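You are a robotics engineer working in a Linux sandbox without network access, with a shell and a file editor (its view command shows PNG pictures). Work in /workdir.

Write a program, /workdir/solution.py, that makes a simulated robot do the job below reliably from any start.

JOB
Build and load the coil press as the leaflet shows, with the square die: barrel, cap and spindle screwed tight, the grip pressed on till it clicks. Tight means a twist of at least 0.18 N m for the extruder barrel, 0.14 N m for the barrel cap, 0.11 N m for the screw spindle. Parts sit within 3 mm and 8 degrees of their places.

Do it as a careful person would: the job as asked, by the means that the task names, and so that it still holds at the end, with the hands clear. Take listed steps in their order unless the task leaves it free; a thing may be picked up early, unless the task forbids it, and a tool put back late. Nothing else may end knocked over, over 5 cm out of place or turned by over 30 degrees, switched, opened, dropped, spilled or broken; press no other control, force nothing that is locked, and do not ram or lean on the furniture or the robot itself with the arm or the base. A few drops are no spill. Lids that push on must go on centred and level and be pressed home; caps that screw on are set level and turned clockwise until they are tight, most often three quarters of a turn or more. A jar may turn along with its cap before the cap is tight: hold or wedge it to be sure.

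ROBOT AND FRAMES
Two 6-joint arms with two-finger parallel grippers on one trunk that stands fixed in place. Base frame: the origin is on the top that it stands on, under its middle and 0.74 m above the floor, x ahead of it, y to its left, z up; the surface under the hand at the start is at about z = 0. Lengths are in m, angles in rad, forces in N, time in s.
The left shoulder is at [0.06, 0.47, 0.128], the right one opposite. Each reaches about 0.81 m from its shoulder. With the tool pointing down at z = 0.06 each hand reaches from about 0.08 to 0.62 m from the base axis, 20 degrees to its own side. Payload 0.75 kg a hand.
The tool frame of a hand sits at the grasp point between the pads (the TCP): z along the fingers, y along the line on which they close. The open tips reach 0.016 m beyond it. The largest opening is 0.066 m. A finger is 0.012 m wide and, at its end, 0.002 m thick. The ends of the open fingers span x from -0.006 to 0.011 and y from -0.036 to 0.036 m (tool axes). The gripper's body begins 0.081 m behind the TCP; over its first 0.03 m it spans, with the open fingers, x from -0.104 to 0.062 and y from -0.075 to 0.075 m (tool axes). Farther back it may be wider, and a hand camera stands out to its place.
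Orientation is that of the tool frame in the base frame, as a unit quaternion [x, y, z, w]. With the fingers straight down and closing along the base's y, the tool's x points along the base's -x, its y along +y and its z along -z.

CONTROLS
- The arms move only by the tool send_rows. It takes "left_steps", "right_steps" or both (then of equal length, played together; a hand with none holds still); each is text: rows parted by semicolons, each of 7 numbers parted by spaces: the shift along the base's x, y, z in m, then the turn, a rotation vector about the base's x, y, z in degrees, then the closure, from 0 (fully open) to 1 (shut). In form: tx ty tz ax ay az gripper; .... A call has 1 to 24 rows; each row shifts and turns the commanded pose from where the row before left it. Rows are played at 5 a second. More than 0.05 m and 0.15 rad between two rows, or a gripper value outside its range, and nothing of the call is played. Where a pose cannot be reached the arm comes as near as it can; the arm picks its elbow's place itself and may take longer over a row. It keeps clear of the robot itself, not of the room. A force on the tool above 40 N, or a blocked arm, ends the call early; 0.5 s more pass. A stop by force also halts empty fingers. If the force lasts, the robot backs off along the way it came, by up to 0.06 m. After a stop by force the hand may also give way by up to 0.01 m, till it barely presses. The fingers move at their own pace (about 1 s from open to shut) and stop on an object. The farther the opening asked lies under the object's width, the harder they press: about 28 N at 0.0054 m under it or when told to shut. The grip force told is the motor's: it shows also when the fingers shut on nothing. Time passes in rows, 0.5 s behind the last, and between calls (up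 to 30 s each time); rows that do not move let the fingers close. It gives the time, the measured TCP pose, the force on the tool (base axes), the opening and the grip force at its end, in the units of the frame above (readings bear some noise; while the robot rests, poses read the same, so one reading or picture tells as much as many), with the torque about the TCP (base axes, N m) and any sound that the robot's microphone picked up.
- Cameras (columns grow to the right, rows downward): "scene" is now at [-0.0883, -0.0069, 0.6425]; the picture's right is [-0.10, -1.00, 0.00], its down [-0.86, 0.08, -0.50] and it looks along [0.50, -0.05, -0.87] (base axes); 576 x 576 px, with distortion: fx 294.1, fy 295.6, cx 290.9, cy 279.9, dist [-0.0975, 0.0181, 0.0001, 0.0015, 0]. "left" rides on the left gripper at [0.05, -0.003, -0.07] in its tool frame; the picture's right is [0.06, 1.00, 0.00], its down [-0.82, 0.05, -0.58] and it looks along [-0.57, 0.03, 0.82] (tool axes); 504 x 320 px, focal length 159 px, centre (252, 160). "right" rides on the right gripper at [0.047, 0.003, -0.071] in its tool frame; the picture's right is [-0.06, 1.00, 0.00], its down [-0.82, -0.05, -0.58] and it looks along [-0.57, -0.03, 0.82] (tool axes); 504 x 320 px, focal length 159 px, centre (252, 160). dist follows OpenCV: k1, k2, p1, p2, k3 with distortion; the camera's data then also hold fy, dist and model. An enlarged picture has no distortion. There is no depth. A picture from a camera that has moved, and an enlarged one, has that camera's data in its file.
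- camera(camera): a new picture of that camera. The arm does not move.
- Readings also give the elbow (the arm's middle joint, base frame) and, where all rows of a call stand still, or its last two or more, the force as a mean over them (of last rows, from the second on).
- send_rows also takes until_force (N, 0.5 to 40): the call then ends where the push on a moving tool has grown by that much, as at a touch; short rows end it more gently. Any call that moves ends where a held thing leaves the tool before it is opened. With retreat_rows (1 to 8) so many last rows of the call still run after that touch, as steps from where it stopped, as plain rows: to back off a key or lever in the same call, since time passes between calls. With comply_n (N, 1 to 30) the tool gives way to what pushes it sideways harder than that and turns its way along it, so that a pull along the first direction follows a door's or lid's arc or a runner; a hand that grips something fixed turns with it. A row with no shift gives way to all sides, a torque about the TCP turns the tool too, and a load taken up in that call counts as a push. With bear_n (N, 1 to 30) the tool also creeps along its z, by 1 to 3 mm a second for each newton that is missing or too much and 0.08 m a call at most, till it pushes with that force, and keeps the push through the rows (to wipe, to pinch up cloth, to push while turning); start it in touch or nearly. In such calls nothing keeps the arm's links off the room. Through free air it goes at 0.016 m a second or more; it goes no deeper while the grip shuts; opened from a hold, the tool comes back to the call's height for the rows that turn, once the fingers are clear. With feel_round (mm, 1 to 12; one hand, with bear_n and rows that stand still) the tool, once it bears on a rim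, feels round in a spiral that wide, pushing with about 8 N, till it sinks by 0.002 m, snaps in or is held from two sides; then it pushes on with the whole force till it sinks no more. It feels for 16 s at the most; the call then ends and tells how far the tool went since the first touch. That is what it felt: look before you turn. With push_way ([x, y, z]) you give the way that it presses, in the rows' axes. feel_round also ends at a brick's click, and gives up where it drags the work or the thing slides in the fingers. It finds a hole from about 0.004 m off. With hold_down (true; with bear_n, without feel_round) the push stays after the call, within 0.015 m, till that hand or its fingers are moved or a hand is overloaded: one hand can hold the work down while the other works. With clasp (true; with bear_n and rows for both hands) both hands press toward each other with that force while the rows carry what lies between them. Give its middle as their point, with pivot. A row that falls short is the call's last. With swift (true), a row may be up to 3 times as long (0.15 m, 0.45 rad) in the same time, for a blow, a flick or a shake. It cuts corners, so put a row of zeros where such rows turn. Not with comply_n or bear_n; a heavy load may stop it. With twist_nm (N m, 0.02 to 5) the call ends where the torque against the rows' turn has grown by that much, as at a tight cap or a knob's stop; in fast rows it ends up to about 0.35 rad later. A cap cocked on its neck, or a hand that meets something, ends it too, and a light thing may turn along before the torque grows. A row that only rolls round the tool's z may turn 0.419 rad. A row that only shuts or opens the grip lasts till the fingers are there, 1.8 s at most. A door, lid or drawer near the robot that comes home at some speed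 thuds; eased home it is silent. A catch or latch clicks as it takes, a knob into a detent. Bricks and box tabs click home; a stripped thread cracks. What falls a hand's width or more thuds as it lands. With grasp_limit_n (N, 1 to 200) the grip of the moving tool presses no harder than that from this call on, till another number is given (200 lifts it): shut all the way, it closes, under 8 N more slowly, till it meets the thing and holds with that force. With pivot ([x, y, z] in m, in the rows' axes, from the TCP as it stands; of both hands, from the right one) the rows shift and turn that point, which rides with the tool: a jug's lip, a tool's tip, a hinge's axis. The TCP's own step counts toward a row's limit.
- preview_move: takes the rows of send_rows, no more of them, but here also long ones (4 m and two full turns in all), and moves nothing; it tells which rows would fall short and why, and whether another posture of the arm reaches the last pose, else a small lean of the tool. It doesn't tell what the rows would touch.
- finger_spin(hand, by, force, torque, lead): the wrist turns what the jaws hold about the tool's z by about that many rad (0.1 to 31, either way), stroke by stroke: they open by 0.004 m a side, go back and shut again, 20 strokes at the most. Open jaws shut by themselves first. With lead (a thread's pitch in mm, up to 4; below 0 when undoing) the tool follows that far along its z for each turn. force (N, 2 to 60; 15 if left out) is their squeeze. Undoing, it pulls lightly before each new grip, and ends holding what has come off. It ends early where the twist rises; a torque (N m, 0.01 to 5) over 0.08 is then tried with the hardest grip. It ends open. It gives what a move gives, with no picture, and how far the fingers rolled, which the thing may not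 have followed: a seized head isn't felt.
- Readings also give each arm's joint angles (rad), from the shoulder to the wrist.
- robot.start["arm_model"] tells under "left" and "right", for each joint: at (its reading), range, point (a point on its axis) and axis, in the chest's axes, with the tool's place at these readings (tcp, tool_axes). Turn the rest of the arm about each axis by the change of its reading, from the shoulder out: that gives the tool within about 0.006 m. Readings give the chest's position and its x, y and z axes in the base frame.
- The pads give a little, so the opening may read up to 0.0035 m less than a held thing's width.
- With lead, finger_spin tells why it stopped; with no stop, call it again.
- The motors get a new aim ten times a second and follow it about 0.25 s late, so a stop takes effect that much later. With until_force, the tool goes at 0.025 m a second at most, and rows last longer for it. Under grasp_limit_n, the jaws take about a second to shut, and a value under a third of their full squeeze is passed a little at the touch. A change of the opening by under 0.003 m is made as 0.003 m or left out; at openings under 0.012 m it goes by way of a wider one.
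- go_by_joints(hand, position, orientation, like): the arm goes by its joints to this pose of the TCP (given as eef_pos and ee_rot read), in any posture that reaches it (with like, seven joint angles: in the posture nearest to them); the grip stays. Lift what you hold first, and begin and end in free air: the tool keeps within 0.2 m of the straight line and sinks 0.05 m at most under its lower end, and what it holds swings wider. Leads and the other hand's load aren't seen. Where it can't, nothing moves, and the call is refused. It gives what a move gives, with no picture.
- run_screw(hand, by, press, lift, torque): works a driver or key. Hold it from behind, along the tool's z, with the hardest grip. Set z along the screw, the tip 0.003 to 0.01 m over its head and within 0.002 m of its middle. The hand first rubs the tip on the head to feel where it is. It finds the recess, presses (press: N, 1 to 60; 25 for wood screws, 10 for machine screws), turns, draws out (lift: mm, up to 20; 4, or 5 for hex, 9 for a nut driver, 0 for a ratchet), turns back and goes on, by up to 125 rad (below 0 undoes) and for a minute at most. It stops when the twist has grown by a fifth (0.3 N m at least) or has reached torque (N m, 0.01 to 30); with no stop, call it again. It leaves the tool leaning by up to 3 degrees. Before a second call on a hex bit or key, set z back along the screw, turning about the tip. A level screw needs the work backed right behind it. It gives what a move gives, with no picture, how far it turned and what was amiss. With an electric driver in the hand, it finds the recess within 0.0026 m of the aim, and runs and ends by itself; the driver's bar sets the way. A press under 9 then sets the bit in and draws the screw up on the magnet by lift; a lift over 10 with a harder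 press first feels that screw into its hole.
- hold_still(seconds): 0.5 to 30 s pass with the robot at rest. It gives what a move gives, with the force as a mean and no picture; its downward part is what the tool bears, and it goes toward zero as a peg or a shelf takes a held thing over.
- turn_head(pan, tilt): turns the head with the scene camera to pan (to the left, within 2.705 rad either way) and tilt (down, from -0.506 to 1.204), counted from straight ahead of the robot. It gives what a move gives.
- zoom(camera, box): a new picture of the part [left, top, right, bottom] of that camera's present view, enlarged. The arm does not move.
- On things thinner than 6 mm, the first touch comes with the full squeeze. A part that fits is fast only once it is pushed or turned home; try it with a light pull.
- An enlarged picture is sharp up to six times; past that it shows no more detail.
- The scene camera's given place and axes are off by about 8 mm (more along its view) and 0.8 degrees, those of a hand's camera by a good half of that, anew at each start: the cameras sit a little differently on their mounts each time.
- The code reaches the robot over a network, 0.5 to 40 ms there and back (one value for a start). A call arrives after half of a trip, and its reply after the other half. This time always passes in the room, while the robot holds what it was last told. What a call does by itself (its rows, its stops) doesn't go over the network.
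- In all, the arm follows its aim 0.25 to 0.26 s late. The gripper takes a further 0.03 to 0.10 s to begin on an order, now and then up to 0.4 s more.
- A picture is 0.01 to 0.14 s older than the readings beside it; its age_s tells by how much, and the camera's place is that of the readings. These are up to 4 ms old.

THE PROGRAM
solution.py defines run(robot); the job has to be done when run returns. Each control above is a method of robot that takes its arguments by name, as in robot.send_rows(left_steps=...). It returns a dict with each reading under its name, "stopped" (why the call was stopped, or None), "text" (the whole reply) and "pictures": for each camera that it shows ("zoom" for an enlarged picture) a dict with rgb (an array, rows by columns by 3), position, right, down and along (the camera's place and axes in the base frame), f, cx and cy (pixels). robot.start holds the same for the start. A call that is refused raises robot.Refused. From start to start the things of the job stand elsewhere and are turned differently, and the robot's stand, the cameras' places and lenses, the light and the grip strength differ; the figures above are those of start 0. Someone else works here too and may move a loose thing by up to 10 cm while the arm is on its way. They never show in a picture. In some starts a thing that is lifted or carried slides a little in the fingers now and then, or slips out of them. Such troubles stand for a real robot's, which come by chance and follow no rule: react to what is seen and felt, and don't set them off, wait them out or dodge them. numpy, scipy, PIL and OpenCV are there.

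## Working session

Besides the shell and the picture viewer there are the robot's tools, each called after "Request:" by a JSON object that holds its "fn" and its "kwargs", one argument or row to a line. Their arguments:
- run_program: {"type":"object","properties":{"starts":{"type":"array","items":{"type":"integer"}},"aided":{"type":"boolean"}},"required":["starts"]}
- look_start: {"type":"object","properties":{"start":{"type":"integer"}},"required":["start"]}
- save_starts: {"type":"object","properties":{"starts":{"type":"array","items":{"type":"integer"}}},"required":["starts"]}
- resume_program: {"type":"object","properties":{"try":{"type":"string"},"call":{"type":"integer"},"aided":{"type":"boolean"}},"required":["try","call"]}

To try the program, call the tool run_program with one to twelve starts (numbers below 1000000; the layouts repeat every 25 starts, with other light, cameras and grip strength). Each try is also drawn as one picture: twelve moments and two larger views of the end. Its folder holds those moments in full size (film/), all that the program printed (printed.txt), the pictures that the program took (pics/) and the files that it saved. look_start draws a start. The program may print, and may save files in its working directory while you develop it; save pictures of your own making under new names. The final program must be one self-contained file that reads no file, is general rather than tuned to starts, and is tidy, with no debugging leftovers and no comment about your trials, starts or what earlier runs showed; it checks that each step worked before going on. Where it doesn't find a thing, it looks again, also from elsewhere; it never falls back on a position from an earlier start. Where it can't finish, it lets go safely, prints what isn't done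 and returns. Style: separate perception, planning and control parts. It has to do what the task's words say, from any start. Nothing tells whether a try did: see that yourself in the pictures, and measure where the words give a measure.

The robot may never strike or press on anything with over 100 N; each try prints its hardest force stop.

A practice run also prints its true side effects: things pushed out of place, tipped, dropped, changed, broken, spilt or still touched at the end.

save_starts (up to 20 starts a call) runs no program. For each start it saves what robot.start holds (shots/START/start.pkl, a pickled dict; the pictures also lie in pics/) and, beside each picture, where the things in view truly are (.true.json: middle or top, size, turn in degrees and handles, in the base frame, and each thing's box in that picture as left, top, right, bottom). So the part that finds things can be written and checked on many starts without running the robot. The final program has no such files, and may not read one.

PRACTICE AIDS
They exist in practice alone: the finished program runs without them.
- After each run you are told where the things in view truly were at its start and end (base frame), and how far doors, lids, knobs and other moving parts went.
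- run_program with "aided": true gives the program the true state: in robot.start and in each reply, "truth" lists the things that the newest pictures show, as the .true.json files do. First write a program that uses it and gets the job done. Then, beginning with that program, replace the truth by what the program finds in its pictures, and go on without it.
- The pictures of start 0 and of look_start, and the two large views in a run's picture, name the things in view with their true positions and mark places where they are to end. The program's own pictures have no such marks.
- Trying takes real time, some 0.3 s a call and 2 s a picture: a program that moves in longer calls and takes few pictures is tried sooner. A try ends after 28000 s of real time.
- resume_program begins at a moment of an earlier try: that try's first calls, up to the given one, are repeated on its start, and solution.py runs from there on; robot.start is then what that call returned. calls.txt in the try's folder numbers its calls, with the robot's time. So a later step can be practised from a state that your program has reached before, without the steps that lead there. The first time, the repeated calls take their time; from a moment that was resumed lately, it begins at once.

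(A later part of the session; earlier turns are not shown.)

View /workdir/view/a.png

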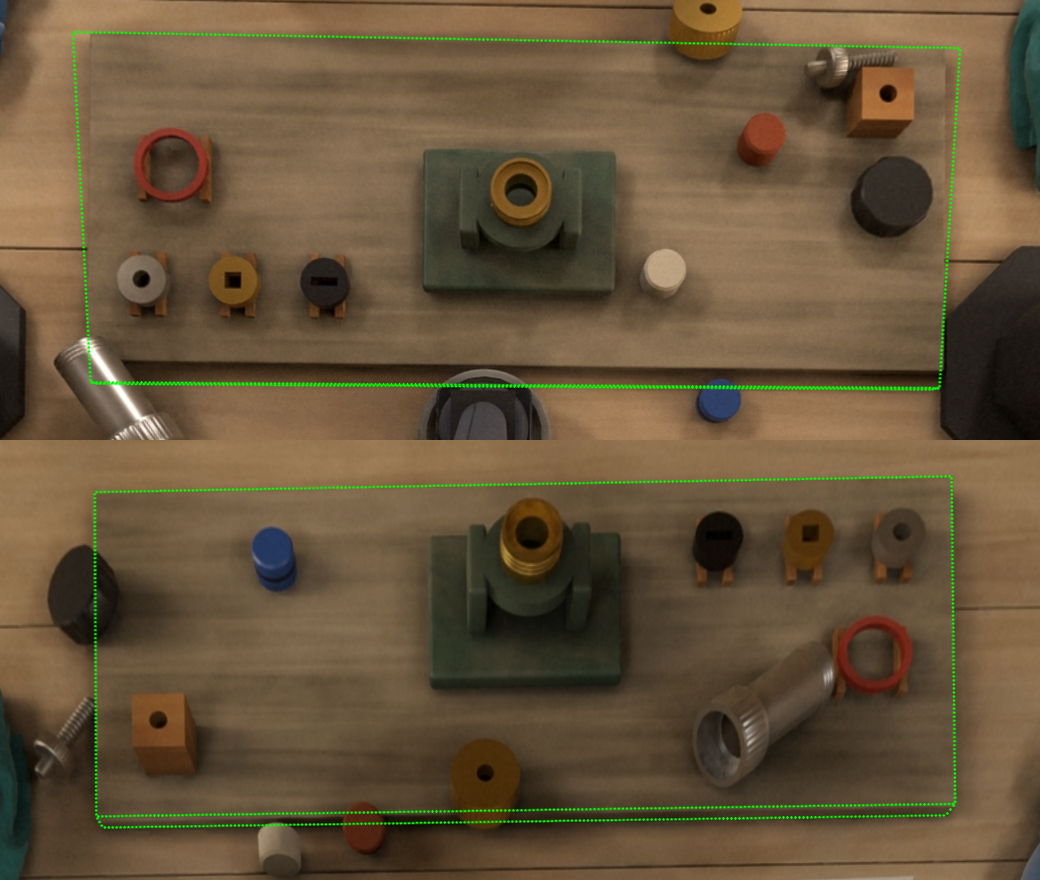

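```bash
cd /workdir; ls; wc src/p[0-9]_*.py; cat src/p0_head.py src/p1_models.py
```

```text
build.py
cr.py
ed.py
exp
grid.py
jl.py
lg.py
mk.sh
mont.py
pics
runs
shots
sl.py
solution.py
src
start0
tab.py
tr.sh
view
  115   366  3024 src/p0_head.py
  263  1806 13129 src/p1_models.py
  478  2849 23667 src/p2_vision.py
  407  2563 20974 src/p3_planning.py
  227  1176 10061 src/p4_control.py
  322  1633 15801 src/p5_job.py
  273  1429 13158 src/p6_build.py
 2085 11822 99814 total
"""Builds and loads the coil press as its leaflet shows.

Parts of this file: geometry, part models, perception, planning, control, the job.
Lengths are in m and angles in rad, except in the part models, which are in mm.
"""
from dataclasses import dataclass, replace
from functools import cached_property
from itertools import product

import cv2
import numpy as np
from scipy.optimize import least_squares
from scipy.spatial.distance import cdist
from scipy.spatial.transform import Rotation


class Trouble(Exception):
    """A step did not work out; the message says what was seen or felt."""


# ======================================================================================
# Geometry
# ======================================================================================

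X, Y, Z = np.eye(3)


def rot(vector):
    return Rotation.from_rotvec(vector).as_matrix()


def rotvec(matrix):
    return Rotation.from_matrix(matrix).as_rotvec()


def rot_y(angle):
    c, s = np.cos(angle), np.sin(angle)
    return np.array([[c, 0, s], [0, 1, 0], [-s, 0, c]])


def rot_z(angle):
    c, s = np.cos(angle), np.sin(angle)
    return np.array([[c, -s, 0], [s, c, 0], [0, 0, 1]])


def norm(vector):
    return float(np.linalg.norm(vector))


def unit(vector):
    return np.asarray(vector, float) / (norm(vector) + 1e-12)


def wrap(angle, period=2 * np.pi):
    return (angle + period / 2) % period - period / 2


def angle_between(a, b):
    return float(np.arccos(np.clip(unit(a) @ unit(b), -1, 1)))


def turn_onto(a, b):
    """The least rotation that takes direction a to direction b."""
    axis = np.cross(a, b)
    if norm(axis) < 1e-9:
        axis = np.cross(a, X if abs(unit(a)[0]) < 0.9 else Y)
    return rot(unit(axis) * angle_between(a, b))


def around(count, start=0.0):
    return start + np.arange(count) * 2 * np.pi / count


def heading(azimuth):
    return np.array([np.cos(azimuth), np.sin(azimuth), 0.0])


class Pose:
    """A rigid transform: rotation R, then shift p."""

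    def __init__(self, R=None, p=(0, 0, 0)):
        self.R = np.eye(3) if R is None else R
        self.p = np.array(p, float)

    def __matmul__(self, other):
        return Pose(self.R @ other.R, self.p + self.R @ other.p)

    def __call__(self, points):
        return np.asarray(points) @ self.R.T + self.p

    @property
    def inv(self):
        return Pose(self.R.T, -self.R.T @ self.p)

    @property
    def axis(self):
        return self.R[:, 2]

    @property
    def yaw(self):
        return float(np.arctan2(self.R[1, 0], self.R[0, 0]))

    def at(self, height):
        """The point that far along the pose's own z."""
        return self.p + height * self.axis

    def shifted(self, shift):
        return Pose(self.R, self.p + shift)

    def turned(self, R, about):
        return Pose(R @ self.R, about + R @ (self.p - about))

    def toward(self, other, share):
        return Pose(rot(share * rotvec(other.R @ self.R.T)) @ self.R,
                    self.p + share * (other.p - self.p))


# ======================================================================================
# Part models (mm; origin on the axis at the lower end, z up as built in)
# ======================================================================================

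class Shape:
    """A body of tubes and boxes, with the edges that a picture of it shows.

    tubes: (z0, z1, inner radius, outer radius); boxes: (low corner, high corner);
    circles: (z, radius); ribs: circles that show only from close by;
    flanks: (z0, z1, radius) of outlines; lines: (end, end);
    screen: another shape in the same frame that may hide these edges.
    """

    def __init__(self, tubes=(), boxes=(), circles=(), ribs=(), flanks=(), lines=(), screen=None):
        self.screen = screen
        self.ribs = np.reshape(ribs, (-1, 2)) / 1000
        self.tubes = np.reshape(tubes, (-1, 4)) / 1000
        self.boxes = np.reshape(boxes, (-1, 2, 3)) / 1000
        self.circles = np.reshape(circles, (-1, 2)) / 1000
        self.flanks = np.reshape(flanks, (-1, 3)) / 1000
        self.lines = np.reshape(lines, (-1, 2, 3)) / 1000

    def contains(self, points, skin=0.0003):
        radius, z = np.hypot(points[..., 0], points[..., 1]), points[..., 2]
        inside = np.zeros(z.shape, bool)
        for z0, z1, inner, outer in self.tubes:
            inside |= ((z > z0 + skin) & (z < z1 - skin) & (radius < outer - skin)
                       & (radius >= (inner + skin if inner else 0)))
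        for low, high in self.boxes:
            inside |= ((points > low + skin) & (points < high - skin)).all(-1)
        return inside | self.screen.contains(points) if self.screen else inside

    def distance(self, points):
        """Signed distance of points from the body, its bores counted as filled."""
        radius, z = np.hypot(points[:, 0], points[:, 1]), points[:, 2]
        excess = [np.column_stack([radius - outer, np.maximum(z0 - z, z - z1)])
                  for z0, z1, _, outer in self.tubes]
        excess += [np.maximum(low - points, points - high) for low, high in self.boxes]
        return np.min([np.linalg.norm(np.maximum(e, 0), axis=1) + np.minimum(e.max(1), 0)
                       for e in excess], axis=0)

    def edges(self, eye, step, close=False):
        """Points and tangents of the edges that can be seen from the point eye."""
        points, tangents, lines = [], [], list(self.lines)
        for z, radius in [*self.circles, *self.ribs] if close else self.circles:
            a = around(max(8, int(2 * np.pi * radius / step)))
            points.append(np.column_stack([radius * np.cos(a), radius * np.sin(a), z + 0 * a]))
            tangents.append(np.column_stack([-np.sin(a), np.cos(a), 0 * a]))
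        for z0, z1, radius in self.flanks:
            spread = np.arccos(radius / max(np.hypot(eye[0], eye[1]), radius))
            for side in (-spread, spread) if spread > 0.2 else ():
                foot = radius * heading(np.arctan2(eye[1], eye[0]) + side)
                lines.append((foot + z0 * Z, foot + z1 * Z))
        for a, b in lines:
            count = max(2, int(norm(b - a) / step))
            points.append(a + np.outer((np.arange(count) + 0.5) / count, b - a))
            tangents.append(np.tile(unit(b - a), (count, 1)))
        points, tangents = np.vstack(points), np.vstack(tangents)
        rays = eye - points
        rays /= np.linalg.norm(rays, axis=1, keepdims=True)
        reach = 0.0008 * 1.16 ** np.arange(34)
        seen = ~self.contains(points[:, None] + rays[:, None] * reach[:, None]).any(1)
        return points[seen], tangents[seen]

    @cached_property
    def hull(self):
        """Points that span the body."""
        points = [outer * heading(a) + z * Z for z0, z1, _, outer in self.tubes
                  for z in (z0, z1) for a in around(16)]
        points += [(x, y, z) for box in self.boxes
                   for x in box[:, 0] for y in box[:, 1] for z in box[:, 2]]
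        return np.array(points)

    @cached_property
    def bounds(self):
        return self.hull.min(0), self.hull.max(0)

    @cached_property
    def core(self):
        """Points well inside the tubes: from any side they show the body's colour."""
        return np.array([(0.65 * outer + 0.35 * inner) * heading(a) + (z0 + k * (z1 - z0)) * Z
                         for z0, z1, inner, outer in self.tubes
                         for k in (0.25, 0.75) for a in around(8, k)])


class Heap:
    """Cloths on the table, as mounds over the covered cells of a grid."""

    def __init__(self, covered, cell):
        covered = covered.astype(np.uint8)
        outside, inside = (cv2.distanceTransform(m, cv2.DIST_L2, 5) for m in (1 - covered, covered))
        self.beyond, self.cell = (outside - inside) * cell, cell
        self.bounds = np.zeros(3), np.array([*np.multiply(covered.shape, cell), 0.065])
        self.give = 0.004       # how deep the hand may brush into them

    def distance(self, points):
        cells = np.clip((points[:, :2] / self.cell).astype(int), 0, np.subtract(self.beyond.shape, 1))
        beyond = self.beyond[cells[:, 0], cells[:, 1]]
        slope = 0.8 * (points[:, 2] - 0.015) + 0.6 * beyond
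        return np.max([beyond, slope, points[:, 2] - self.bounds[1][2]], axis=0) + self.give


def stacked(layers, screens=()):
    """One shape out of (shape, height in m) pairs on a common axis, screened by further ones."""
    def gather(name, upward):
        return 1000 * np.concatenate([getattr(shape, name) + height * np.array(upward)
                                      for shape, height in layers])

    return Shape(gather("tubes", (1, 1, 0, 0)), gather("boxes", Z), gather("circles", (1, 0)),
                 gather("ribs", (1, 0)), gather("flanks", (1, 1, 0)), gather("lines", Z),
                 stacked(screens) if screens else None)


def rectangle(x, y, z):
    corners = [(-x, -y, z), (x, -y, z), (x, y, z), (-x, y, z)]
    return list(zip(corners, corners[1:] + corners[:1]))


def block(x, y, z):
    """An upright box with its origin in the middle of its foot."""
    posts = [((a, b, 0), (a, b, z)) for a in (-x, x) for b in (-y, y)]
    return Shape(boxes=[((-x, -y, 0), (x, y, z))],
                 lines=rectangle(x, y, 0) + rectangle(x, y, z) + posts)


def slug(height, chamfer, bands=()):
    low, high, face = chamfer, height - chamfer, 16 - chamfer
    return Shape(tubes=[(0, height, 0, face), (low, high, 0, 16)], flanks=[(low, high, 16)],
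                 circles=[(0, face), (height, face)] + [(z, 16) for z in (low, high, *bands)])


@dataclass(frozen=True)
class Thread:
    pitch: float            # m
    tight: float            # the twist that counts as tight, N m
    squeeze: float          # a grip that slips only well beyond that twist, N


@dataclass(frozen=True, eq=False)
class Part:
    name: str
    colour: str
    shape: Shape
    width: float = 0        # between the fingers when it is held (m, like the next four)
    hold: float = 0         # height of the finger tips on it then
    entry: float = 0        # height over the stand's foot at which its lower end enters
    seat: float = 0         # the same once it is built in
    sink: float = 0         # how far the hand goes down past the entry
    tip: float = 0          # tilt that leads it in; below 0 if it goes over the part beneath
    squeeze: float = 200    # most that the grip may press, N
    thread: Thread = None
    two_way: bool = False   # either end may be the top

    @property
    def height(self):
        return float(self.shape.bounds[1][2])

    @property
    def stands(self):
        """Whether it rests on its end when loose."""
        return self.height < 0.05

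    @property
    def lies(self):
        """Whether it can rest on its side."""
        return self.height > 0.6 * self.width > 0.01

    def middle(self, pose):
        return pose.at(self.height / 2)


STAND = Part("stand", "brass", Shape(
    tubes=[(41, 50, 11.8, 35), (50, 64.9, 11.8, 21.5), (64.9, 68, 19.1, 21.6)],
    boxes=[((-75, -55, 0), (75, 55, 13.5)), ((32, -24.5, 0), (46, 24.5, 49)),
           ((-46, -24.5, 0), (-32, 24.5, 49))],
    circles=[(68, 21.57), (68, 19.13), (64.9, 11.84), (64.9, 19.13), (50, 35), (41, 35),
             (50, 21.4)]))
RING = Part("sealing ring", "red", Shape(
    tubes=[(0, 4.9, 22.3, 28)], circles=[(4.9, 28), (4.9, 22.3), (0, 28), (0, 22.3)]),
    0.0057, 0.001, 0.068, 0.050, 0.004, -0.2, squeeze=20, two_way=True)
DIE = Part("square die", "brass", Shape(
    tubes=[(0, 9, 0, 18.5)], circles=[(9, 18.5), (0, 18.5)], lines=rectangle(6.7, 6.7, 9)),
    0.037, 0.0035, 0.068, 0.065, 0.008, 0.15, two_way=True)
BARREL = Part("extruder barrel", "steel", Shape(
    tubes=[(0, 23, 22.1, 26.8), (19, 95, 17.3, 21)], flanks=[(0, 23, 27.1), (23, 85, 21)],
    circles=[(0, 26.9), (0, 22.1), (23, 26.9), (23, 21), (95, 21), (95, 17.3)]),
    0.042, 0.042, 0.068, 0.0545, 0.01, -0.14, thread=Thread(0.003, 0.18, 20))
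RED_PLUG = Part("terracotta clay plug", "clay", slug(24, 2),
                0.032, 0.009, 0.150, 0.074, 0.007, 0.2, squeeze=5, two_way=True)
WHITE_PLUG = Part("white clay plug", "white", slug(24, 2),
                  0.032, 0.009, 0.150, 0.098, 0.007, 0.2, squeeze=5, two_way=True)
PISTON = Part("extruder piston", "blue", slug(20, 1.6, (8.4, 11.6)),
              0.032, 0.008, 0.150, 0.122, 0.007, 0.2, two_way=True)
CAP = Part("barrel cap", "brass", Shape(
    tubes=[(0, 22, 6.4, 26.5)], flanks=[(0, 22, 26.7)], circles=[(22, 26.5), (22, 6.4), (0, 26.5)]),
    0.053, 0.007, 0.150, 0.138, 0.01, -0.14, thread=Thread(0.003, 0.14, 18))
SPINDLE = Part("screw spindle", "steel", Shape(
    tubes=[(0, 4, 0, 2.4), (3.2, 50, 0, 5.2), (50.2, 64, 0, 13.7), (50.2, 78, 0, 4.9)],
    circles=[(0, 2.5), (50.6, 13.6), (63.5, 13.6), (77.7, 4.2)],
    flanks=[(4, 48, 5.5), (51, 63, 14), (64, 76.5, 5)],
    ribs=[(z + 3.97 * i, radius) for i in range(11) for z, radius in ((3.2, 5.1), (5.1, 5.87))]),
    0.028, 0.052, 0.160, 0.142, 0.01, thread=Thread(0.004, 0.11, 26))
GRIP = Part("black hand grip", "black", Shape(
    tubes=[(2, 18, 0, 27.6), (0, 20, 0, 25.9)], circles=[(20, 26.1), (0, 26.1)],
    flanks=[(3, 17, 28.5)]), 0.056, 0.006, 0.220, 0.205, 0.016, -0.1)
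ORDER = [RING, DIE, BARREL, RED_PLUG, WHITE_PLUG, PISTON, CAP, SPINDLE, GRIP]

BOARD = Part("ware board", None, block(340, 130, 12))
BLOCK = Part("wooden block", "wood", Shape(
    tubes=[(0, 28, 6, 20)], boxes=[((-20, -20, 0), (20, 20, 28))], circles=[(28, 6.5)],
    lines=1000 * block(20, 20, 28).lines), 0.05)
ROUND_DIE = Part("round die", "steel", Shape(
    tubes=[(0, 9, 0, 18.5)], circles=[(9, 18.5), (0, 18.5), (9, 6.5)]), 0.037)
STRAP_DIE = Part("strap die", "black", Shape(
    tubes=[(0, 9, 0, 18.5)], circles=[(9, 18.5), (0, 18.5)]), 0.037)
BYSTANDERS = [BLOCK, ROUND_DIE, STRAP_DIE]
RAILS = {part: Part("rails", None, block(26, 26, 8)) for part in (RING, DIE)}
LEAFLET = Part("leaflet", None, Shape(
    boxes=[((-215, -100 + i * 16.5, 0), (215, -72 + i * 16.5, 27 + i * 27)) for i in range(10)]))
LEAFLET_EDGES = Shape(
    boxes=[((-210, -96, 0), (210, 96, 0.1))],
    lines=rectangle(210, 96, 3) + [((-210, 57, 264), (210, 57, 264))]
    + [((x, -96, 3), (x, 57, 264)) for x in (-210, 210)])
MAST = Part("camera mast", None, Shape(tubes=[(0, 700, 0, 30), (0, 40, 0, 52)]))

# A finger's cross sections in the tool frame: z, lowest and highest x, and the inner and
# outer y beyond half of the opening.
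FINGER = np.array([(16, -1.3, 8.6, 0, 1.8), (8, -4, 10.2, 0.7, 5.3), (-2, -7.5, 12.2, 1.7, 9.7),
                   (-15, -12, 14.9, 3, 15.3), (-30, -17, 17, 4.4, 28),
                   (-45, -22.5, 19, 5.8, 42), (-60, -28, 21, 7, 42)]) / 1000
PINCH = np.array([0.0036, 0, 0.012])    # midway between the pads


def finger_points(opening, side):
    return np.array([(x, side * (opening / 2 + y), z) for z, *across in FINGER
                     for x in across[:2] for y in across[2:]])


def finger_outline(opening):
    """The edges of both fingers as the hand's camera sees them."""
    corners = np.array([(8.6, 0.03, 15.97), (-1.26, -0.1, 15.58), (-20.65, 5.38, -40),
                        (8.64, 1.6, 15.97), (14.89, 15.31, -15)]) + 500 * opening * Y
    lines = corners[[(0, 1), (1, 2), (3, 4), (0, 3)],]
    return Shape(boxes=[((0, 0, 0), (0.1, 0.1, 0.1))], lines=[*lines, *lines * [1, -1, 1]])


def ends(part, pose):
    """A part's pose, also seen from its other end if that may be the top."""
    return [pose, pose @ Pose(rot_y(np.pi), part.height * Z)][:1 + part.two_way]


def attitudes(part, middle):
    """Poses in which a loose part may rest with its middle at a point."""
    axes = []
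    if part is not SPINDLE:
        axes += [Z] + [unit(Z + 0.45 * heading(a)) for a in around(8) if part in ORDER]
    if part.lies:
        axes += [unit(heading(a) + rise * Z) for a in around(24)[:12 if part.two_way else 24]
                 for rise in {BARREL: (-0.08,), SPINDLE: (0, 0.2)}.get(part, (0,))]
    return [Pose(turn_onto(Z, axis) @ rot_z(yaw), middle - axis * part.height / 2)
            for axis in axes for yaw in (around(5) / 4 if len(part.shape.lines) else [0])]
```

```bash
cd /workdir; cat src/p2_vision.py
```

```text
# ======================================================================================
# Perception
# ======================================================================================

# Mean and spread of log(R/G), log(G/B) and log brightness over the picture's median.
COLOURS = {
    "brass": ((0.39, 1.10, 0.0), (0.14, 0.33, 3.0)),
    "red": ((1.05, 0.30, 0.0), (0.22, 0.17, 3.0)),
    "clay": ((0.78, 0.55, 0.0), (0.12, 0.14, 3.0)),
    "blue": ((-0.30, -0.45, 0.0), (0.25, 0.28, 3.0)),
    "green": ((-0.08, 0.28, -0.5), (0.09, 0.13, 0.8)),
    "white": ((0.12, 0.23, 0.45), (0.06, 0.08, 0.45)),
    "steel": ((0.18, 0.27, 0.0), (0.2, 0.22, 3.0)),
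    "black": ((0.17, 0.2, -1.4), (0.2, 0.25, 0.45)),
    "wood": ((0.52, 0.68, 0.0), (0.09, 0.14, 3.0)),
}
TABLE_HUE = np.float32([0.21, 0.32])

# How far a fit may stray from its guess: along the frame's axes, and about them.
FREE = np.array([0.02, 0.02, 0.02, 0.2, 0.2, 0.2])
CLOSE = np.array([0.004, 0.004, 0.004, 0.2, 0.2, 0.2])
RESTING = np.array([0.02, 0.02, 0.004, 0.2, 0.2, 0.2])
UPRIGHT = np.array([0.02, 0.02, 0.02, 0.005, 0.005, 0.2])
FLAT = np.array([0.05, 0.05, 0.002, 0.005, 0.005, 0.2])


class View:
    """An undistorted picture and the pose of its camera in the working frame."""

    def __init__(self, picture, pose=None):
        self.rgb = picture["rgb"]
        self.f = picture["f"]
        self.centre = np.array([picture["cx"], picture["cy"]]) - 0.5
        self.pose = pose or camera_pose(picture)
        self.size = np.array(self.rgb.shape[1::-1])
        self.free = np.ones(self.rgb.shape[:2], np.uint8)
        self._maps = {}

    def project(self, points):
        local = (np.asarray(points) - self.pose.p) @ self.pose.R
        return self.f * local[..., :2] / np.maximum(local[..., 2:], 1e-3) + self.centre

    @property
    def matrix(self):
        return np.array([[self.f, 0, self.centre[0]], [0, self.f, self.centre[1]], [0, 0, 1]])

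    def ray(self, pixel):
        return self.pose.R @ np.append((np.asarray(pixel) - self.centre) / self.f, 1)

    def on_level(self, pixel, height):
        ray = self.ray(pixel)
        return self.pose.p + ray * (height - self.pose.p[2]) / ray[2]

    def pixel_size(self, point):
        return float((point - self.pose.p) @ self.pose.axis) / self.f

    def hide(self, points, margin=4):
        """Ignore from now on what lies behind the convex body that the points span."""
        hull = cv2.convexHull(np.clip(self.project(points), -9000, 9000).astype(np.int32))
        cv2.fillConvexPoly(self.free, hull, 0)
        cv2.polylines(self.free, [hull], True, 0, 2 * margin)
        self._maps = {}

    def hide_body(self, shape, pose, margin=4):
        for z0, z1, _, outer in shape.tubes:
            self.hide(pose([outer * heading(a) + z * Z for a in around(16) for z in (z0, z1)]), margin)
        for box in shape.boxes:
            self.hide(pose(list(product(*box.T))), margin)

    def hide_mask(self, mask, margin=4):
        self.free[cv2.dilate(mask, np.ones((2 * margin + 1,) * 2)) > 0] = 0
        self._maps = {}

    def shows(self, pixels):
        within = ((pixels > 3) & (pixels < self.size - 4)).all(-1)
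        x, y = np.clip(np.round(pixels).astype(int), 0, self.size - 1).T
        return within & (self.free[y, x] > 0)

    @cached_property
    def tone(self):
        return cv2.GaussianBlur(np.log(self.rgb.astype(np.float32) + 25), (0, 0), 1.0)

    @cached_property
    def chroma(self):
        level = np.log(cv2.GaussianBlur(self.rgb.astype(np.float32), (0, 0), 1.2) + 4)
        red, green, blue = cv2.split(level)
        light = np.maximum(green - np.percentile(green[::4, ::4], 60), -1.4)
        return np.dstack([red - green, green - blue, light]).astype(np.float32)

    def likeness(self, colour):
        """How well each pixel fits one of the COLOURS, from 0 to 1."""
        if colour not in self._maps:
            mean, spread = np.float32(COLOURS[colour])
            off = (((self.chroma - mean) / spread) ** 2).sum(2)
            self._maps[colour] = 1 / (1 + (off / 3) ** 2)
        return self._maps[colour]

    def oriented_edges(self, shrink):
        """Edge evidence for eight directions of the normal, in a picture shrunk so often."""
        if shrink not in self._maps:
            small = shrunk(self.tone, shrink)
            gx, gy = cv2.Sobel(small, -1, 1, 0) / 8, cv2.Sobel(small, -1, 0, 1) / 8
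            xx, yy, xy = (gx * gx).sum(2), (gy * gy).sum(2), (gx * gy).sum(2)
            hidden = shrunk(self.free.astype(np.float32), shrink) < 0.99
            maps = []
            for twice in around(8):
                along = (xx - yy) * np.cos(twice) + 2 * xy * np.sin(twice)
                evidence = np.float32(np.maximum(along, 0) ** 2 / (xx + yy + 0.03 ** 2) ** 2)
                evidence = cv2.blur(cv2.dilate(evidence, np.ones((2, 2))), (2, 2), anchor=(0, 0))
                maps.append(np.where(hidden, np.float32(0.3), evidence))
            self._maps[shrink] = maps
        return self._maps[shrink]

    def nearest_edges(self, pixels, normals, spread):
        """For each pixel, the offset along its normal to the best edge, and its strength."""
        steps = np.arange(-int(2.5 * spread) - 3, int(2.5 * spread) + 4)
        across = normals[:, ::-1] * [1, -1]
        grid = (pixels[:, None, None] + normals[:, None, None] * steps[:, None, None]
                + across[:, None, None] * np.array([-2, 0, 2])[:, None])
        grid = grid.reshape(len(pixels), -1, 2).astype(np.float32)
        tones = cv2.remap(self.tone, grid, None, cv2.INTER_LINEAR, None, cv2.BORDER_REPLICATE)
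        tones = tones.reshape(len(pixels), -1, 3, 3).mean(2)
        slope = np.linalg.norm(tones[:, 2:] - tones[:, :-2], axis=2) / 2
        before, here, after = slope[:, :-2], slope[:, 1:-1], slope[:, 2:]
        strength = ((here >= before) & (here > after)) * here ** 2 / (here ** 2 + 0.025 ** 2)
        best = (strength * np.exp(-0.5 * (steps[2:-2] / spread) ** 2)).argmax(1)
        pick = np.arange(len(pixels)), best
        bend = np.minimum(before[pick] - 2 * here[pick] + after[pick], -1e-9)
        offsets = steps[2:-2][best] + np.clip(0.5 * (before[pick] - after[pick]) / bend, -1, 1)
        return offsets, strength[pick] * self.shows(pixels + normals * offsets[:, None])


def camera_pose(picture):
    axes = np.column_stack([picture["right"], picture["down"], picture["along"]])
    return Pose(Rotation.from_matrix(axes).as_matrix(), picture["position"])


def overhead(views, low, high, grain=0.0008):
    """Views from one place, joined to a view straight down on the table from low to high."""
    eye = views[0].pose.p
    columns, rows = np.round((np.subtract(high, low) / grain)[::-1]).astype(int)
    cy, cx = (np.array(high) - eye[:2]) / grain
    whole = View({"rgb": np.zeros((rows, columns, 3), np.uint8), "f": eye[2] / grain,
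                  "cx": cx, "cy": cy}, Pose(np.column_stack([-Y, -X, -Z]), eye))
    whole.free[:] = 0
    for view in sorted(views, key=lambda view: view.f):
        rgb = cv2.GaussianBlur(view.rgb, (0, 0), max(0.4 * view.f / whole.f, 0.3))
        warp = whole.matrix @ whole.pose.R.T @ view.pose.R @ np.linalg.inv(view.matrix)
        inside = cv2.warpPerspective(np.pad(view.free[3:-3, 3:-3], 3), warp, (columns, rows)) > 0
        whole.rgb[inside] = cv2.warpPerspective(rgb, warp, (columns, rows))[inside]
        whole.free[inside] = 1
    whole.chroma[..., :2] += TABLE_HUE - np.median(whole.chroma[whole.free > 0][::9, :2], axis=0)
    return whole


def shrunk(image, times):
    rows, columns = image.shape[0] // times, image.shape[1] // times
    return cv2.resize(image[:rows * times, :columns * times], (columns, rows),
                      interpolation=cv2.INTER_AREA)


@dataclass
class Sighting:
    pose: Pose
    edges: float = 0.0      # share of the expected edges that the picture bears out
    colour: float = 0.0     # share of the body that has the expected colour
    all_round: float = 0.0  # like edges, but low if one side of the body is hidden or lacking

    @property
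    def score(self):
        return self.all_round * (0.3 + 0.7 * self.colour)

    @property
    def sure(self):
        """Whether a sighting from close by can be trusted."""
        return self.score > 0.4 and self.edges + self.score > 0.92


def sectors(pixels, normals):
    """Masks that part edge pixels by their direction from the middle and by the way they run."""
    ways = pixels - (pixels.min(0) + pixels.max(0)) / 2
    along = np.linalg.eigh(np.cov(ways.T))[1][:, 1]
    axes = np.column_stack([along, along[::-1] * [1, -1]])
    ways = ways @ axes / (np.abs(ways @ axes).max(0) + 1e-9)
    sector = np.round(np.arctan2(ways[:, 1], ways[:, 0]) / np.pi * 4) % 8
    sector += 8 * (np.abs(normals @ along) > 0.6)
    return [sector == value for value in np.unique(sector)]


def all_round(means, masks):
    """A mean of sectors' means that the weakest pull down."""
    weights = [min(mask.sum(), 10) for mask in masks]
    return np.exp(np.average(np.log(np.add(means, 0.15)), axis=0, weights=weights)) - 0.15


def edges_in_picture(view, shape, pose, spacing, ribs_below=0.0):
    """The shape's visible edge points, about spacing pixels apart: place, pixel and normal."""
    size = view.pixel_size(pose(shape.hull.mean(0)))
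    points, tangents = shape.edges(pose.inv(view.pose.p), max(spacing * size, 0.0005),
                                   size < ribs_below)
    points = pose(points)
    pixels = view.project(points)
    along = view.project(points + 1e-4 * tangents @ pose.R.T) - pixels
    along /= np.linalg.norm(along, axis=1, keepdims=True) + 1e-12
    return points, pixels, along[:, ::-1] * [1, -1]


def slide_to_match(view, shape, colour, pose, radius):
    """Shift a pose across the line of sight, by radius at most, to where it fits best."""
    middle = pose(shape.hull.mean(0))
    size = view.pixel_size(middle)
    shrink = int(np.clip(round(0.0008 / size), 1, 4))
    reach = int(min(radius / (size * shrink), 110)) + 1
    _, pixels, normals = edges_in_picture(view, shape, pose, 4 * shrink, 0.001)
    maps = view.oriented_edges(shrink)
    bins = np.round(np.arctan2(normals[:, 1], normals[:, 0]) / np.pi * 8).astype(int) % 8

    def gather(layers, places, outside):
        total = np.full((2 * reach + 1,) * 2, outside * len(places), np.float32)
        for layer, (x, y) in zip(layers, np.round((places + 0.5) / shrink - 0.5).astype(int)):
            patch = layer[max(y - reach, 0):max(y + reach + 1, 0),
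                          max(x - reach, 0):max(x + reach + 1, 0)]
            top, left = max(reach - y, 0), max(reach - x, 0)
            total[top:top + patch.shape[0], left:left + patch.shape[1]] += patch - outside
        return total / max(len(places), 1)

    masks = sectors(pixels, normals)
    score = all_round([gather([maps[b] for b in bins[mask]], pixels[mask], 0.15) for mask in masks],
                      masks)
    if colour:
        tint = shrunk(np.where(view.free, view.likeness(colour), np.float32(0.4)), shrink)
        core = view.project(pose(shape.core))
        score *= 0.3 + 0.7 * gather([tint] * len(core), core, 0.2)
    row, column = np.unravel_index(score.argmax(), score.shape)
    pixel = view.project(middle) + shrink * np.array([column - reach, row - reach])
    shift = view.pose.p + view.ray(pixel) * size * view.f - middle
    return float(score.max()), pose.shifted(shift)


def fit_edges(view, shape, pose, spreads, prior, doubt):
    """Refine a pose until the shape's edges lie on the picture's, held loosely to a prior."""
    middle = shape.hull.mean(0)
    for spread in spreads:
        points, pixels, normals = edges_in_picture(view, shape, pose, 4, 0.00055 * (spread < 3))
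        if view.shows(pixels).sum() < 8:
            break
        offsets, weights = view.nearest_edges(pixels, normals, spread)
        weights = weights * view.shows(pixels)
        local = (points - view.pose.p) @ view.pose.R
        depth = local[:, 2:]
        slope = np.hstack([normals, -(normals * local[:, :2]).sum(1, keepdims=True) / depth])
        slope = slope * view.f / depth @ view.pose.R.T
        centre = pose(middle)
        jacobian = np.hstack([slope, np.cross(points - centre, slope)])
        pull = 2 * spread ** 2 / doubt ** 2
        wanted = np.r_[prior(middle) - centre, rotvec(prior.R @ pose.R.T)]
        step = np.zeros(6)
        for _ in range(4):
            trust = weights / (1 + ((offsets - jacobian @ step) / (0.5 * spread)) ** 2)
            step = np.linalg.solve(jacobian.T * trust @ jacobian + np.diag(pull),
                                   jacobian.T @ (trust * offsets) + pull * wanted)
        pose = pose.turned(rot(step[3:]), centre).shifted(step[:3])
    return pose


def judge(view, shape, colour, pose):
    _, pixels, normals = edges_in_picture(view, shape, pose, 3, 0.001)
    shown = view.shows(pixels)
    if shown.sum() < 8:
        return Sighting(pose)
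    offsets, strength = view.nearest_edges(pixels[shown], normals[shown], 1.5)
    tint = 1.0
    if colour:
        core = view.project(pose(shape.core))
        x, y = np.round(core[view.shows(core)]).astype(int).T
        tint = float(view.likeness(colour)[y, x].mean()) if len(x) else 0.5
    support, masks = np.full(len(pixels), 0.25), sectors(pixels, normals)
    support[shown] = strength * np.exp(-0.5 * offsets ** 2)
    return Sighting(pose, float(support[shown].mean()), tint,
                    float(all_round([support[mask].mean() for mask in masks], masks)))


def locate(view, shape, colour, guesses, radius, doubt=FREE, keep=4):
    """The best sighting of a shape within radius of any of the guessed poses."""
    middle = shape.hull.mean(0)
    if radius > 0:
        slid = sorted((slide_to_match(view, shape, colour, guess, radius) for guess in guesses),
                      key=lambda match: -match[0])
        guesses = [pose for _, pose in slid[:keep]]
    wide = float(np.clip(0.0016 / view.pixel_size(guesses[0](middle)), 2.5, 7))

    def refine(pose, prior, first):
        spreads = np.geomspace(first, 1.3, 3 + int(first))
        return judge(view, shape, colour, fit_edges(view, shape, pose, spreads, prior, doubt)), prior

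    best, prior = max((refine(pose, pose, wide) for pose in guesses), key=lambda s: s[0].score)
    # A fit may stop short in distance, and that of a long shape in its direction: start again.
    shares = [share for share in (-0.08, -0.045, -0.02, 0, 0.02, 0.045, 0.08)
              if abs(share) * norm(best.pose(middle) - view.pose.p) < 2 * doubt[2]]
    restarts = [product(shares, [0], [0])]
    if np.ptp(shape.hull[:, 2]) > 0.075 and doubt[3] > 0.1:
        restarts = [product([0], [0], (-0.13, -0.08, -0.04, 0.04, 0.08, 0.13)),
                    product(shares, (-0.16, -0.08, 0, 0.08, 0.16), [0])]
    for changes in restarts:
        first, centre = best.pose, best.pose(middle)
        sight = centre - view.pose.p
        for share, tilt, roll in changes:
            turn = rot(tilt * unit(np.cross(first.axis, sight)) + roll * unit(sight))
            start = first.turned(turn, centre).shifted(share * sight)
            if radius > 0 or doubt is RESTING:
                _, start = slide_to_match(view, shape, None, start, 0.005)
            best = max(best, refine(start, prior, max(wide / 2, 2))[0], key=lambda s: s.score)
    return best


def peaks(view, colour, size, count):
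    """Pixels amid the patches, so many pixels wide, that have most of a colour and of edges."""
    size = int(np.clip(size, 5, 150))
    tint = shrunk(view.likeness(colour) * view.free, 2)
    busy = np.max(view.oriented_edges(2), axis=0) * shrunk(view.free, 2)
    worth = cv2.blur(tint, (size // 3 + 1,) * 2) * cv2.blur(busy, (size // 2 + 3,) * 2)
    found = []
    for _ in range(count):
        _, _, _, pixel = cv2.minMaxLoc(worth)
        found.append(2 * np.array(pixel))
        cv2.circle(worth, pixel, int(0.45 * size), 0, -1)
    return found


def scan(view, part, floor):
    """The likeliest sightings of a loose part anywhere in a view; floor gives the support's height."""
    rise = min(part.height, part.width) / 2 + 0.008 * (part.height < 0.01)
    size = max(part.width, 0.036) / view.pixel_size(view.on_level(view.size / 2, 0))
    dull = part.colour in ("steel", "white")
    matches = []
    for pixel in peaks(view, part.colour, size, 20 if dull else 5):
        middle = view.on_level(pixel, floor(view.on_level(pixel, rise)) + rise)
        if view.ray(pixel)[2] < -0.3:
            matches += [slide_to_match(view, part.shape, part.colour, guess,
                                       max(0.5 * part.height, 0.025))
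                        for guess in attitudes(part, middle)]
    groups = []
    for _, pose in sorted(matches, key=lambda match: -match[0]):
        near = [group for group in groups if norm(part.middle(pose) - part.middle(group[0])) < 0.025]
        if near:
            near[0].append(pose)
        elif len(groups) < 3 + dull:
            groups.append([pose])
    return [locate(view, part.shape, part.colour, group[:10 if dull else 4], 0, RESTING)
            for group in groups]


def find_parts(view, parts, floor, refuted=()):
    """Poses of loose parts in a view, other than the (part, point) pairs known to be false.

    The parts that stand out most claim their places first and are then hidden.
    """
    places, steel = {}, [BARREL, SPINDLE, ROUND_DIE]
    tinted = [part for part in parts if part not in steel]
    for some, least in [(tinted, 0.5), *(([part], 0.4) for part in steel), (parts, 0.3)]:
        sightings = [(part, seen) for part in some if part in parts and part not in places
                     for seen in scan(view, part, floor)]
        for part, seen in sorted(sightings, key=lambda pair: -pair[1].score):
            if (part not in places and seen.score > least
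                    and view.shows(view.project(seen.pose(part.shape.core))).mean() > 0.5
                    and all(other is not part or norm(part.middle(seen.pose) - point) > 0.02
                            for other, point in refuted)):
                places[part] = seen.pose
                view.hide_body(part.shape, seen.pose, 1)
    return places


def find_flat(view, shape, point, radius, step=0.06):
    """A sighting of a shape that stands flat within radius of a point, turned by up to a half turn."""
    guesses = [Pose(rot_z(yaw), point) for yaw in np.arange(0, np.pi, step)]
    return locate(view, shape, None, guesses, radius, FLAT, keep=8)


def find_board(coarse, fine, point):
    """The board in overhead views, whose scale is off by as much as the camera's height is."""
    rough = find_flat(coarse, BOARD.shape, point, 0.33).pose
    guesses = [rough.turned(rot_z(yaw), rough.p).shifted(share * (coarse.pose.p - rough.p))
               for share in np.arange(-0.075, 0.076, 0.0125) for yaw in (-0.03, 0, 0.03)]
    rough = locate(coarse, BOARD.shape, None, guesses, 0.06).pose
    return locate(fine, BOARD.shape, None, [rough], 0.005)


def patches(mask, least):
    """The connected patches of a mask that have more than so many pixels, the largest first."""
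    mask = cv2.morphologyEx(mask.astype(np.uint8), cv2.MORPH_OPEN, np.ones((3, 3)))
    _, labels, stats, _ = cv2.connectedComponentsWithStats(mask)
    areas = stats[1:, cv2.CC_STAT_AREA]
    return [labels == 1 + i for i in np.argsort(-areas) if areas[i] > least]


def leaflet_faces(pose):
    """The corners of the leaflet's foot and of its sheet."""
    return np.split(pose(LEAFLET_EDGES.lines.reshape(-1, 3)), [8])


def find_leaflet(table):
    """The leaflet's pose in a coarse overhead view, where it is the largest pale patch."""
    redness, yellowness = cv2.split(table.chroma[..., :2] - TABLE_HUE)
    pale = patches((redness + yellowness < -0.1) & (redness > -0.22) & (table.free > 0), 2000)
    if not pale:
        return None

    def misfit(pose):
        drawn = np.zeros(table.free.shape, np.uint8)
        for face in leaflet_faces(pose):
            cv2.fillConvexPoly(drawn, cv2.convexHull(table.project(face).astype(np.int32)), 1)
        return (drawn != pale[0]).sum()

    below = table.pose.p * [1, 1, 0]
    ways = np.array([table.on_level(pixel, 0) for pixel in np.argwhere(pale[0])[::10, ::-1]]) - below
    middle = below + unit(ways.mean(0)) * (np.linalg.norm(ways, axis=1).min() + 0.096)
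    guesses = [slide_to_match(table, LEAFLET_EDGES, None, Pose(rot_z(yaw), middle), 0.08)[1]
               for yaw in around(100)]
    return locate(table, LEAFLET_EDGES, None, sorted(guesses, key=misfit)[:4], 0, FLAT).pose


def find_stand(table, press, floor):
    """The stand in an overhead view, by its green foot and the shape that rises from it."""
    outline = stacked([(press, 0), (block(75, 55, 13.5), 0)])
    feet = [table.on_level(pixel, 0.03) for pixel in peaks(table, "green", 110, 2)]
    rough = max((find_flat(table, outline, [*foot[:2], floor(foot)], 0.04, 0.13) for foot in feet),
                key=lambda seen: seen.score)
    top = locate(table, press, None, [rough.pose], 0.025, FLAT).pose
    return max(rough, find_flat(table, outline, top.p, 0, 0.13), key=lambda seen: seen.score)


def find_cloths(table):
    """A mask of the large patches of an overhead view that are greener or bluer than wood."""
    odd = ((table.chroma[..., 0] < TABLE_HUE[0] - 0.25) & (table.free > 0)).astype(np.uint8)
    cloths = np.zeros(odd.shape, np.uint8)
    for patch in patches(cv2.morphologyEx(odd, cv2.MORPH_CLOSE, np.ones((15, 15))), 4500):
        closed = cv2.morphologyEx(patch.astype(np.uint8), cv2.MORPH_CLOSE, np.ones((45, 45)))
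        outlines, _ = cv2.findContours(closed, cv2.RETR_EXTERNAL, cv2.CHAIN_APPROX_SIMPLE)
        cv2.drawContours(cloths, outlines, -1, 1, -1)
    return cloths


def find_floor(table):
    """A mask of the rug that an overhead view shows beyond the table's edge."""
    warmth = cv2.blur(table.chroma[..., :2] - TABLE_HUE, (9, 9))
    grain = cv2.resize(cv2.blur(np.max(table.oriented_edges(2), axis=0), (9, 9)), table.size)
    rug = ((warmth > 0.04) & (warmth < 0.35)).all(2) & (grain > 0.25) & (table.free > 0)
    beyond = [patch for patch in patches(rug, 15000) if patch[:40].any() or patch[-40:].any()]
    return np.any([np.zeros(rug.shape), *beyond], axis=0).astype(np.uint8)


def find_mount(view, opening):
    """The hand camera's true pose in the tool frame, from where it sees the fingers."""
    guesses = [Pose(p=depth * view.pose.axis) for depth in np.arange(-0.02, 0.021, 0.002)]
    fingers = locate(view, finger_outline(opening), None, guesses, 0.02,
                     np.repeat([0.006, 0.004], 3), keep=5)
    return fingers.pose.inv @ view.pose, fingers.edges


def fit_offsets(chain, sightings, stand):
    """Joint zero errors that make all sightings of the upright stand agree, and its place.

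    A sighting is the joint angles as read and the stand's pose in the tool frame.
    """
    doubt = np.radians([2.5, 1.5, 1.5, 5, 4, 4])

    def misfit(unknown):
        offsets, boss = unknown[:6], unknown[6:]
        seen = [chain.forward(q + offsets) @ pose for q, pose in sightings]
        return np.concatenate([offsets / doubt, (boss - stand.at(0.06)) / [0.008, 0.008, 0.003],
                               *(np.r_[(pose.at(0.06) - boss) / 0.0007, pose.axis[:2] / 0.008]
                                 for pose in seen)])

    fit = least_squares(misfit, np.r_[np.zeros(6), stand.at(0.06)], x_scale=0.01)
    fit = least_squares(misfit, fit.x, x_scale=0.01, loss="soft_l1")
    return fit.x[:6], Pose(stand.R, fit.x[6:] - 0.06 * Z), float(np.median(np.abs(fit.fun[9:])))
```

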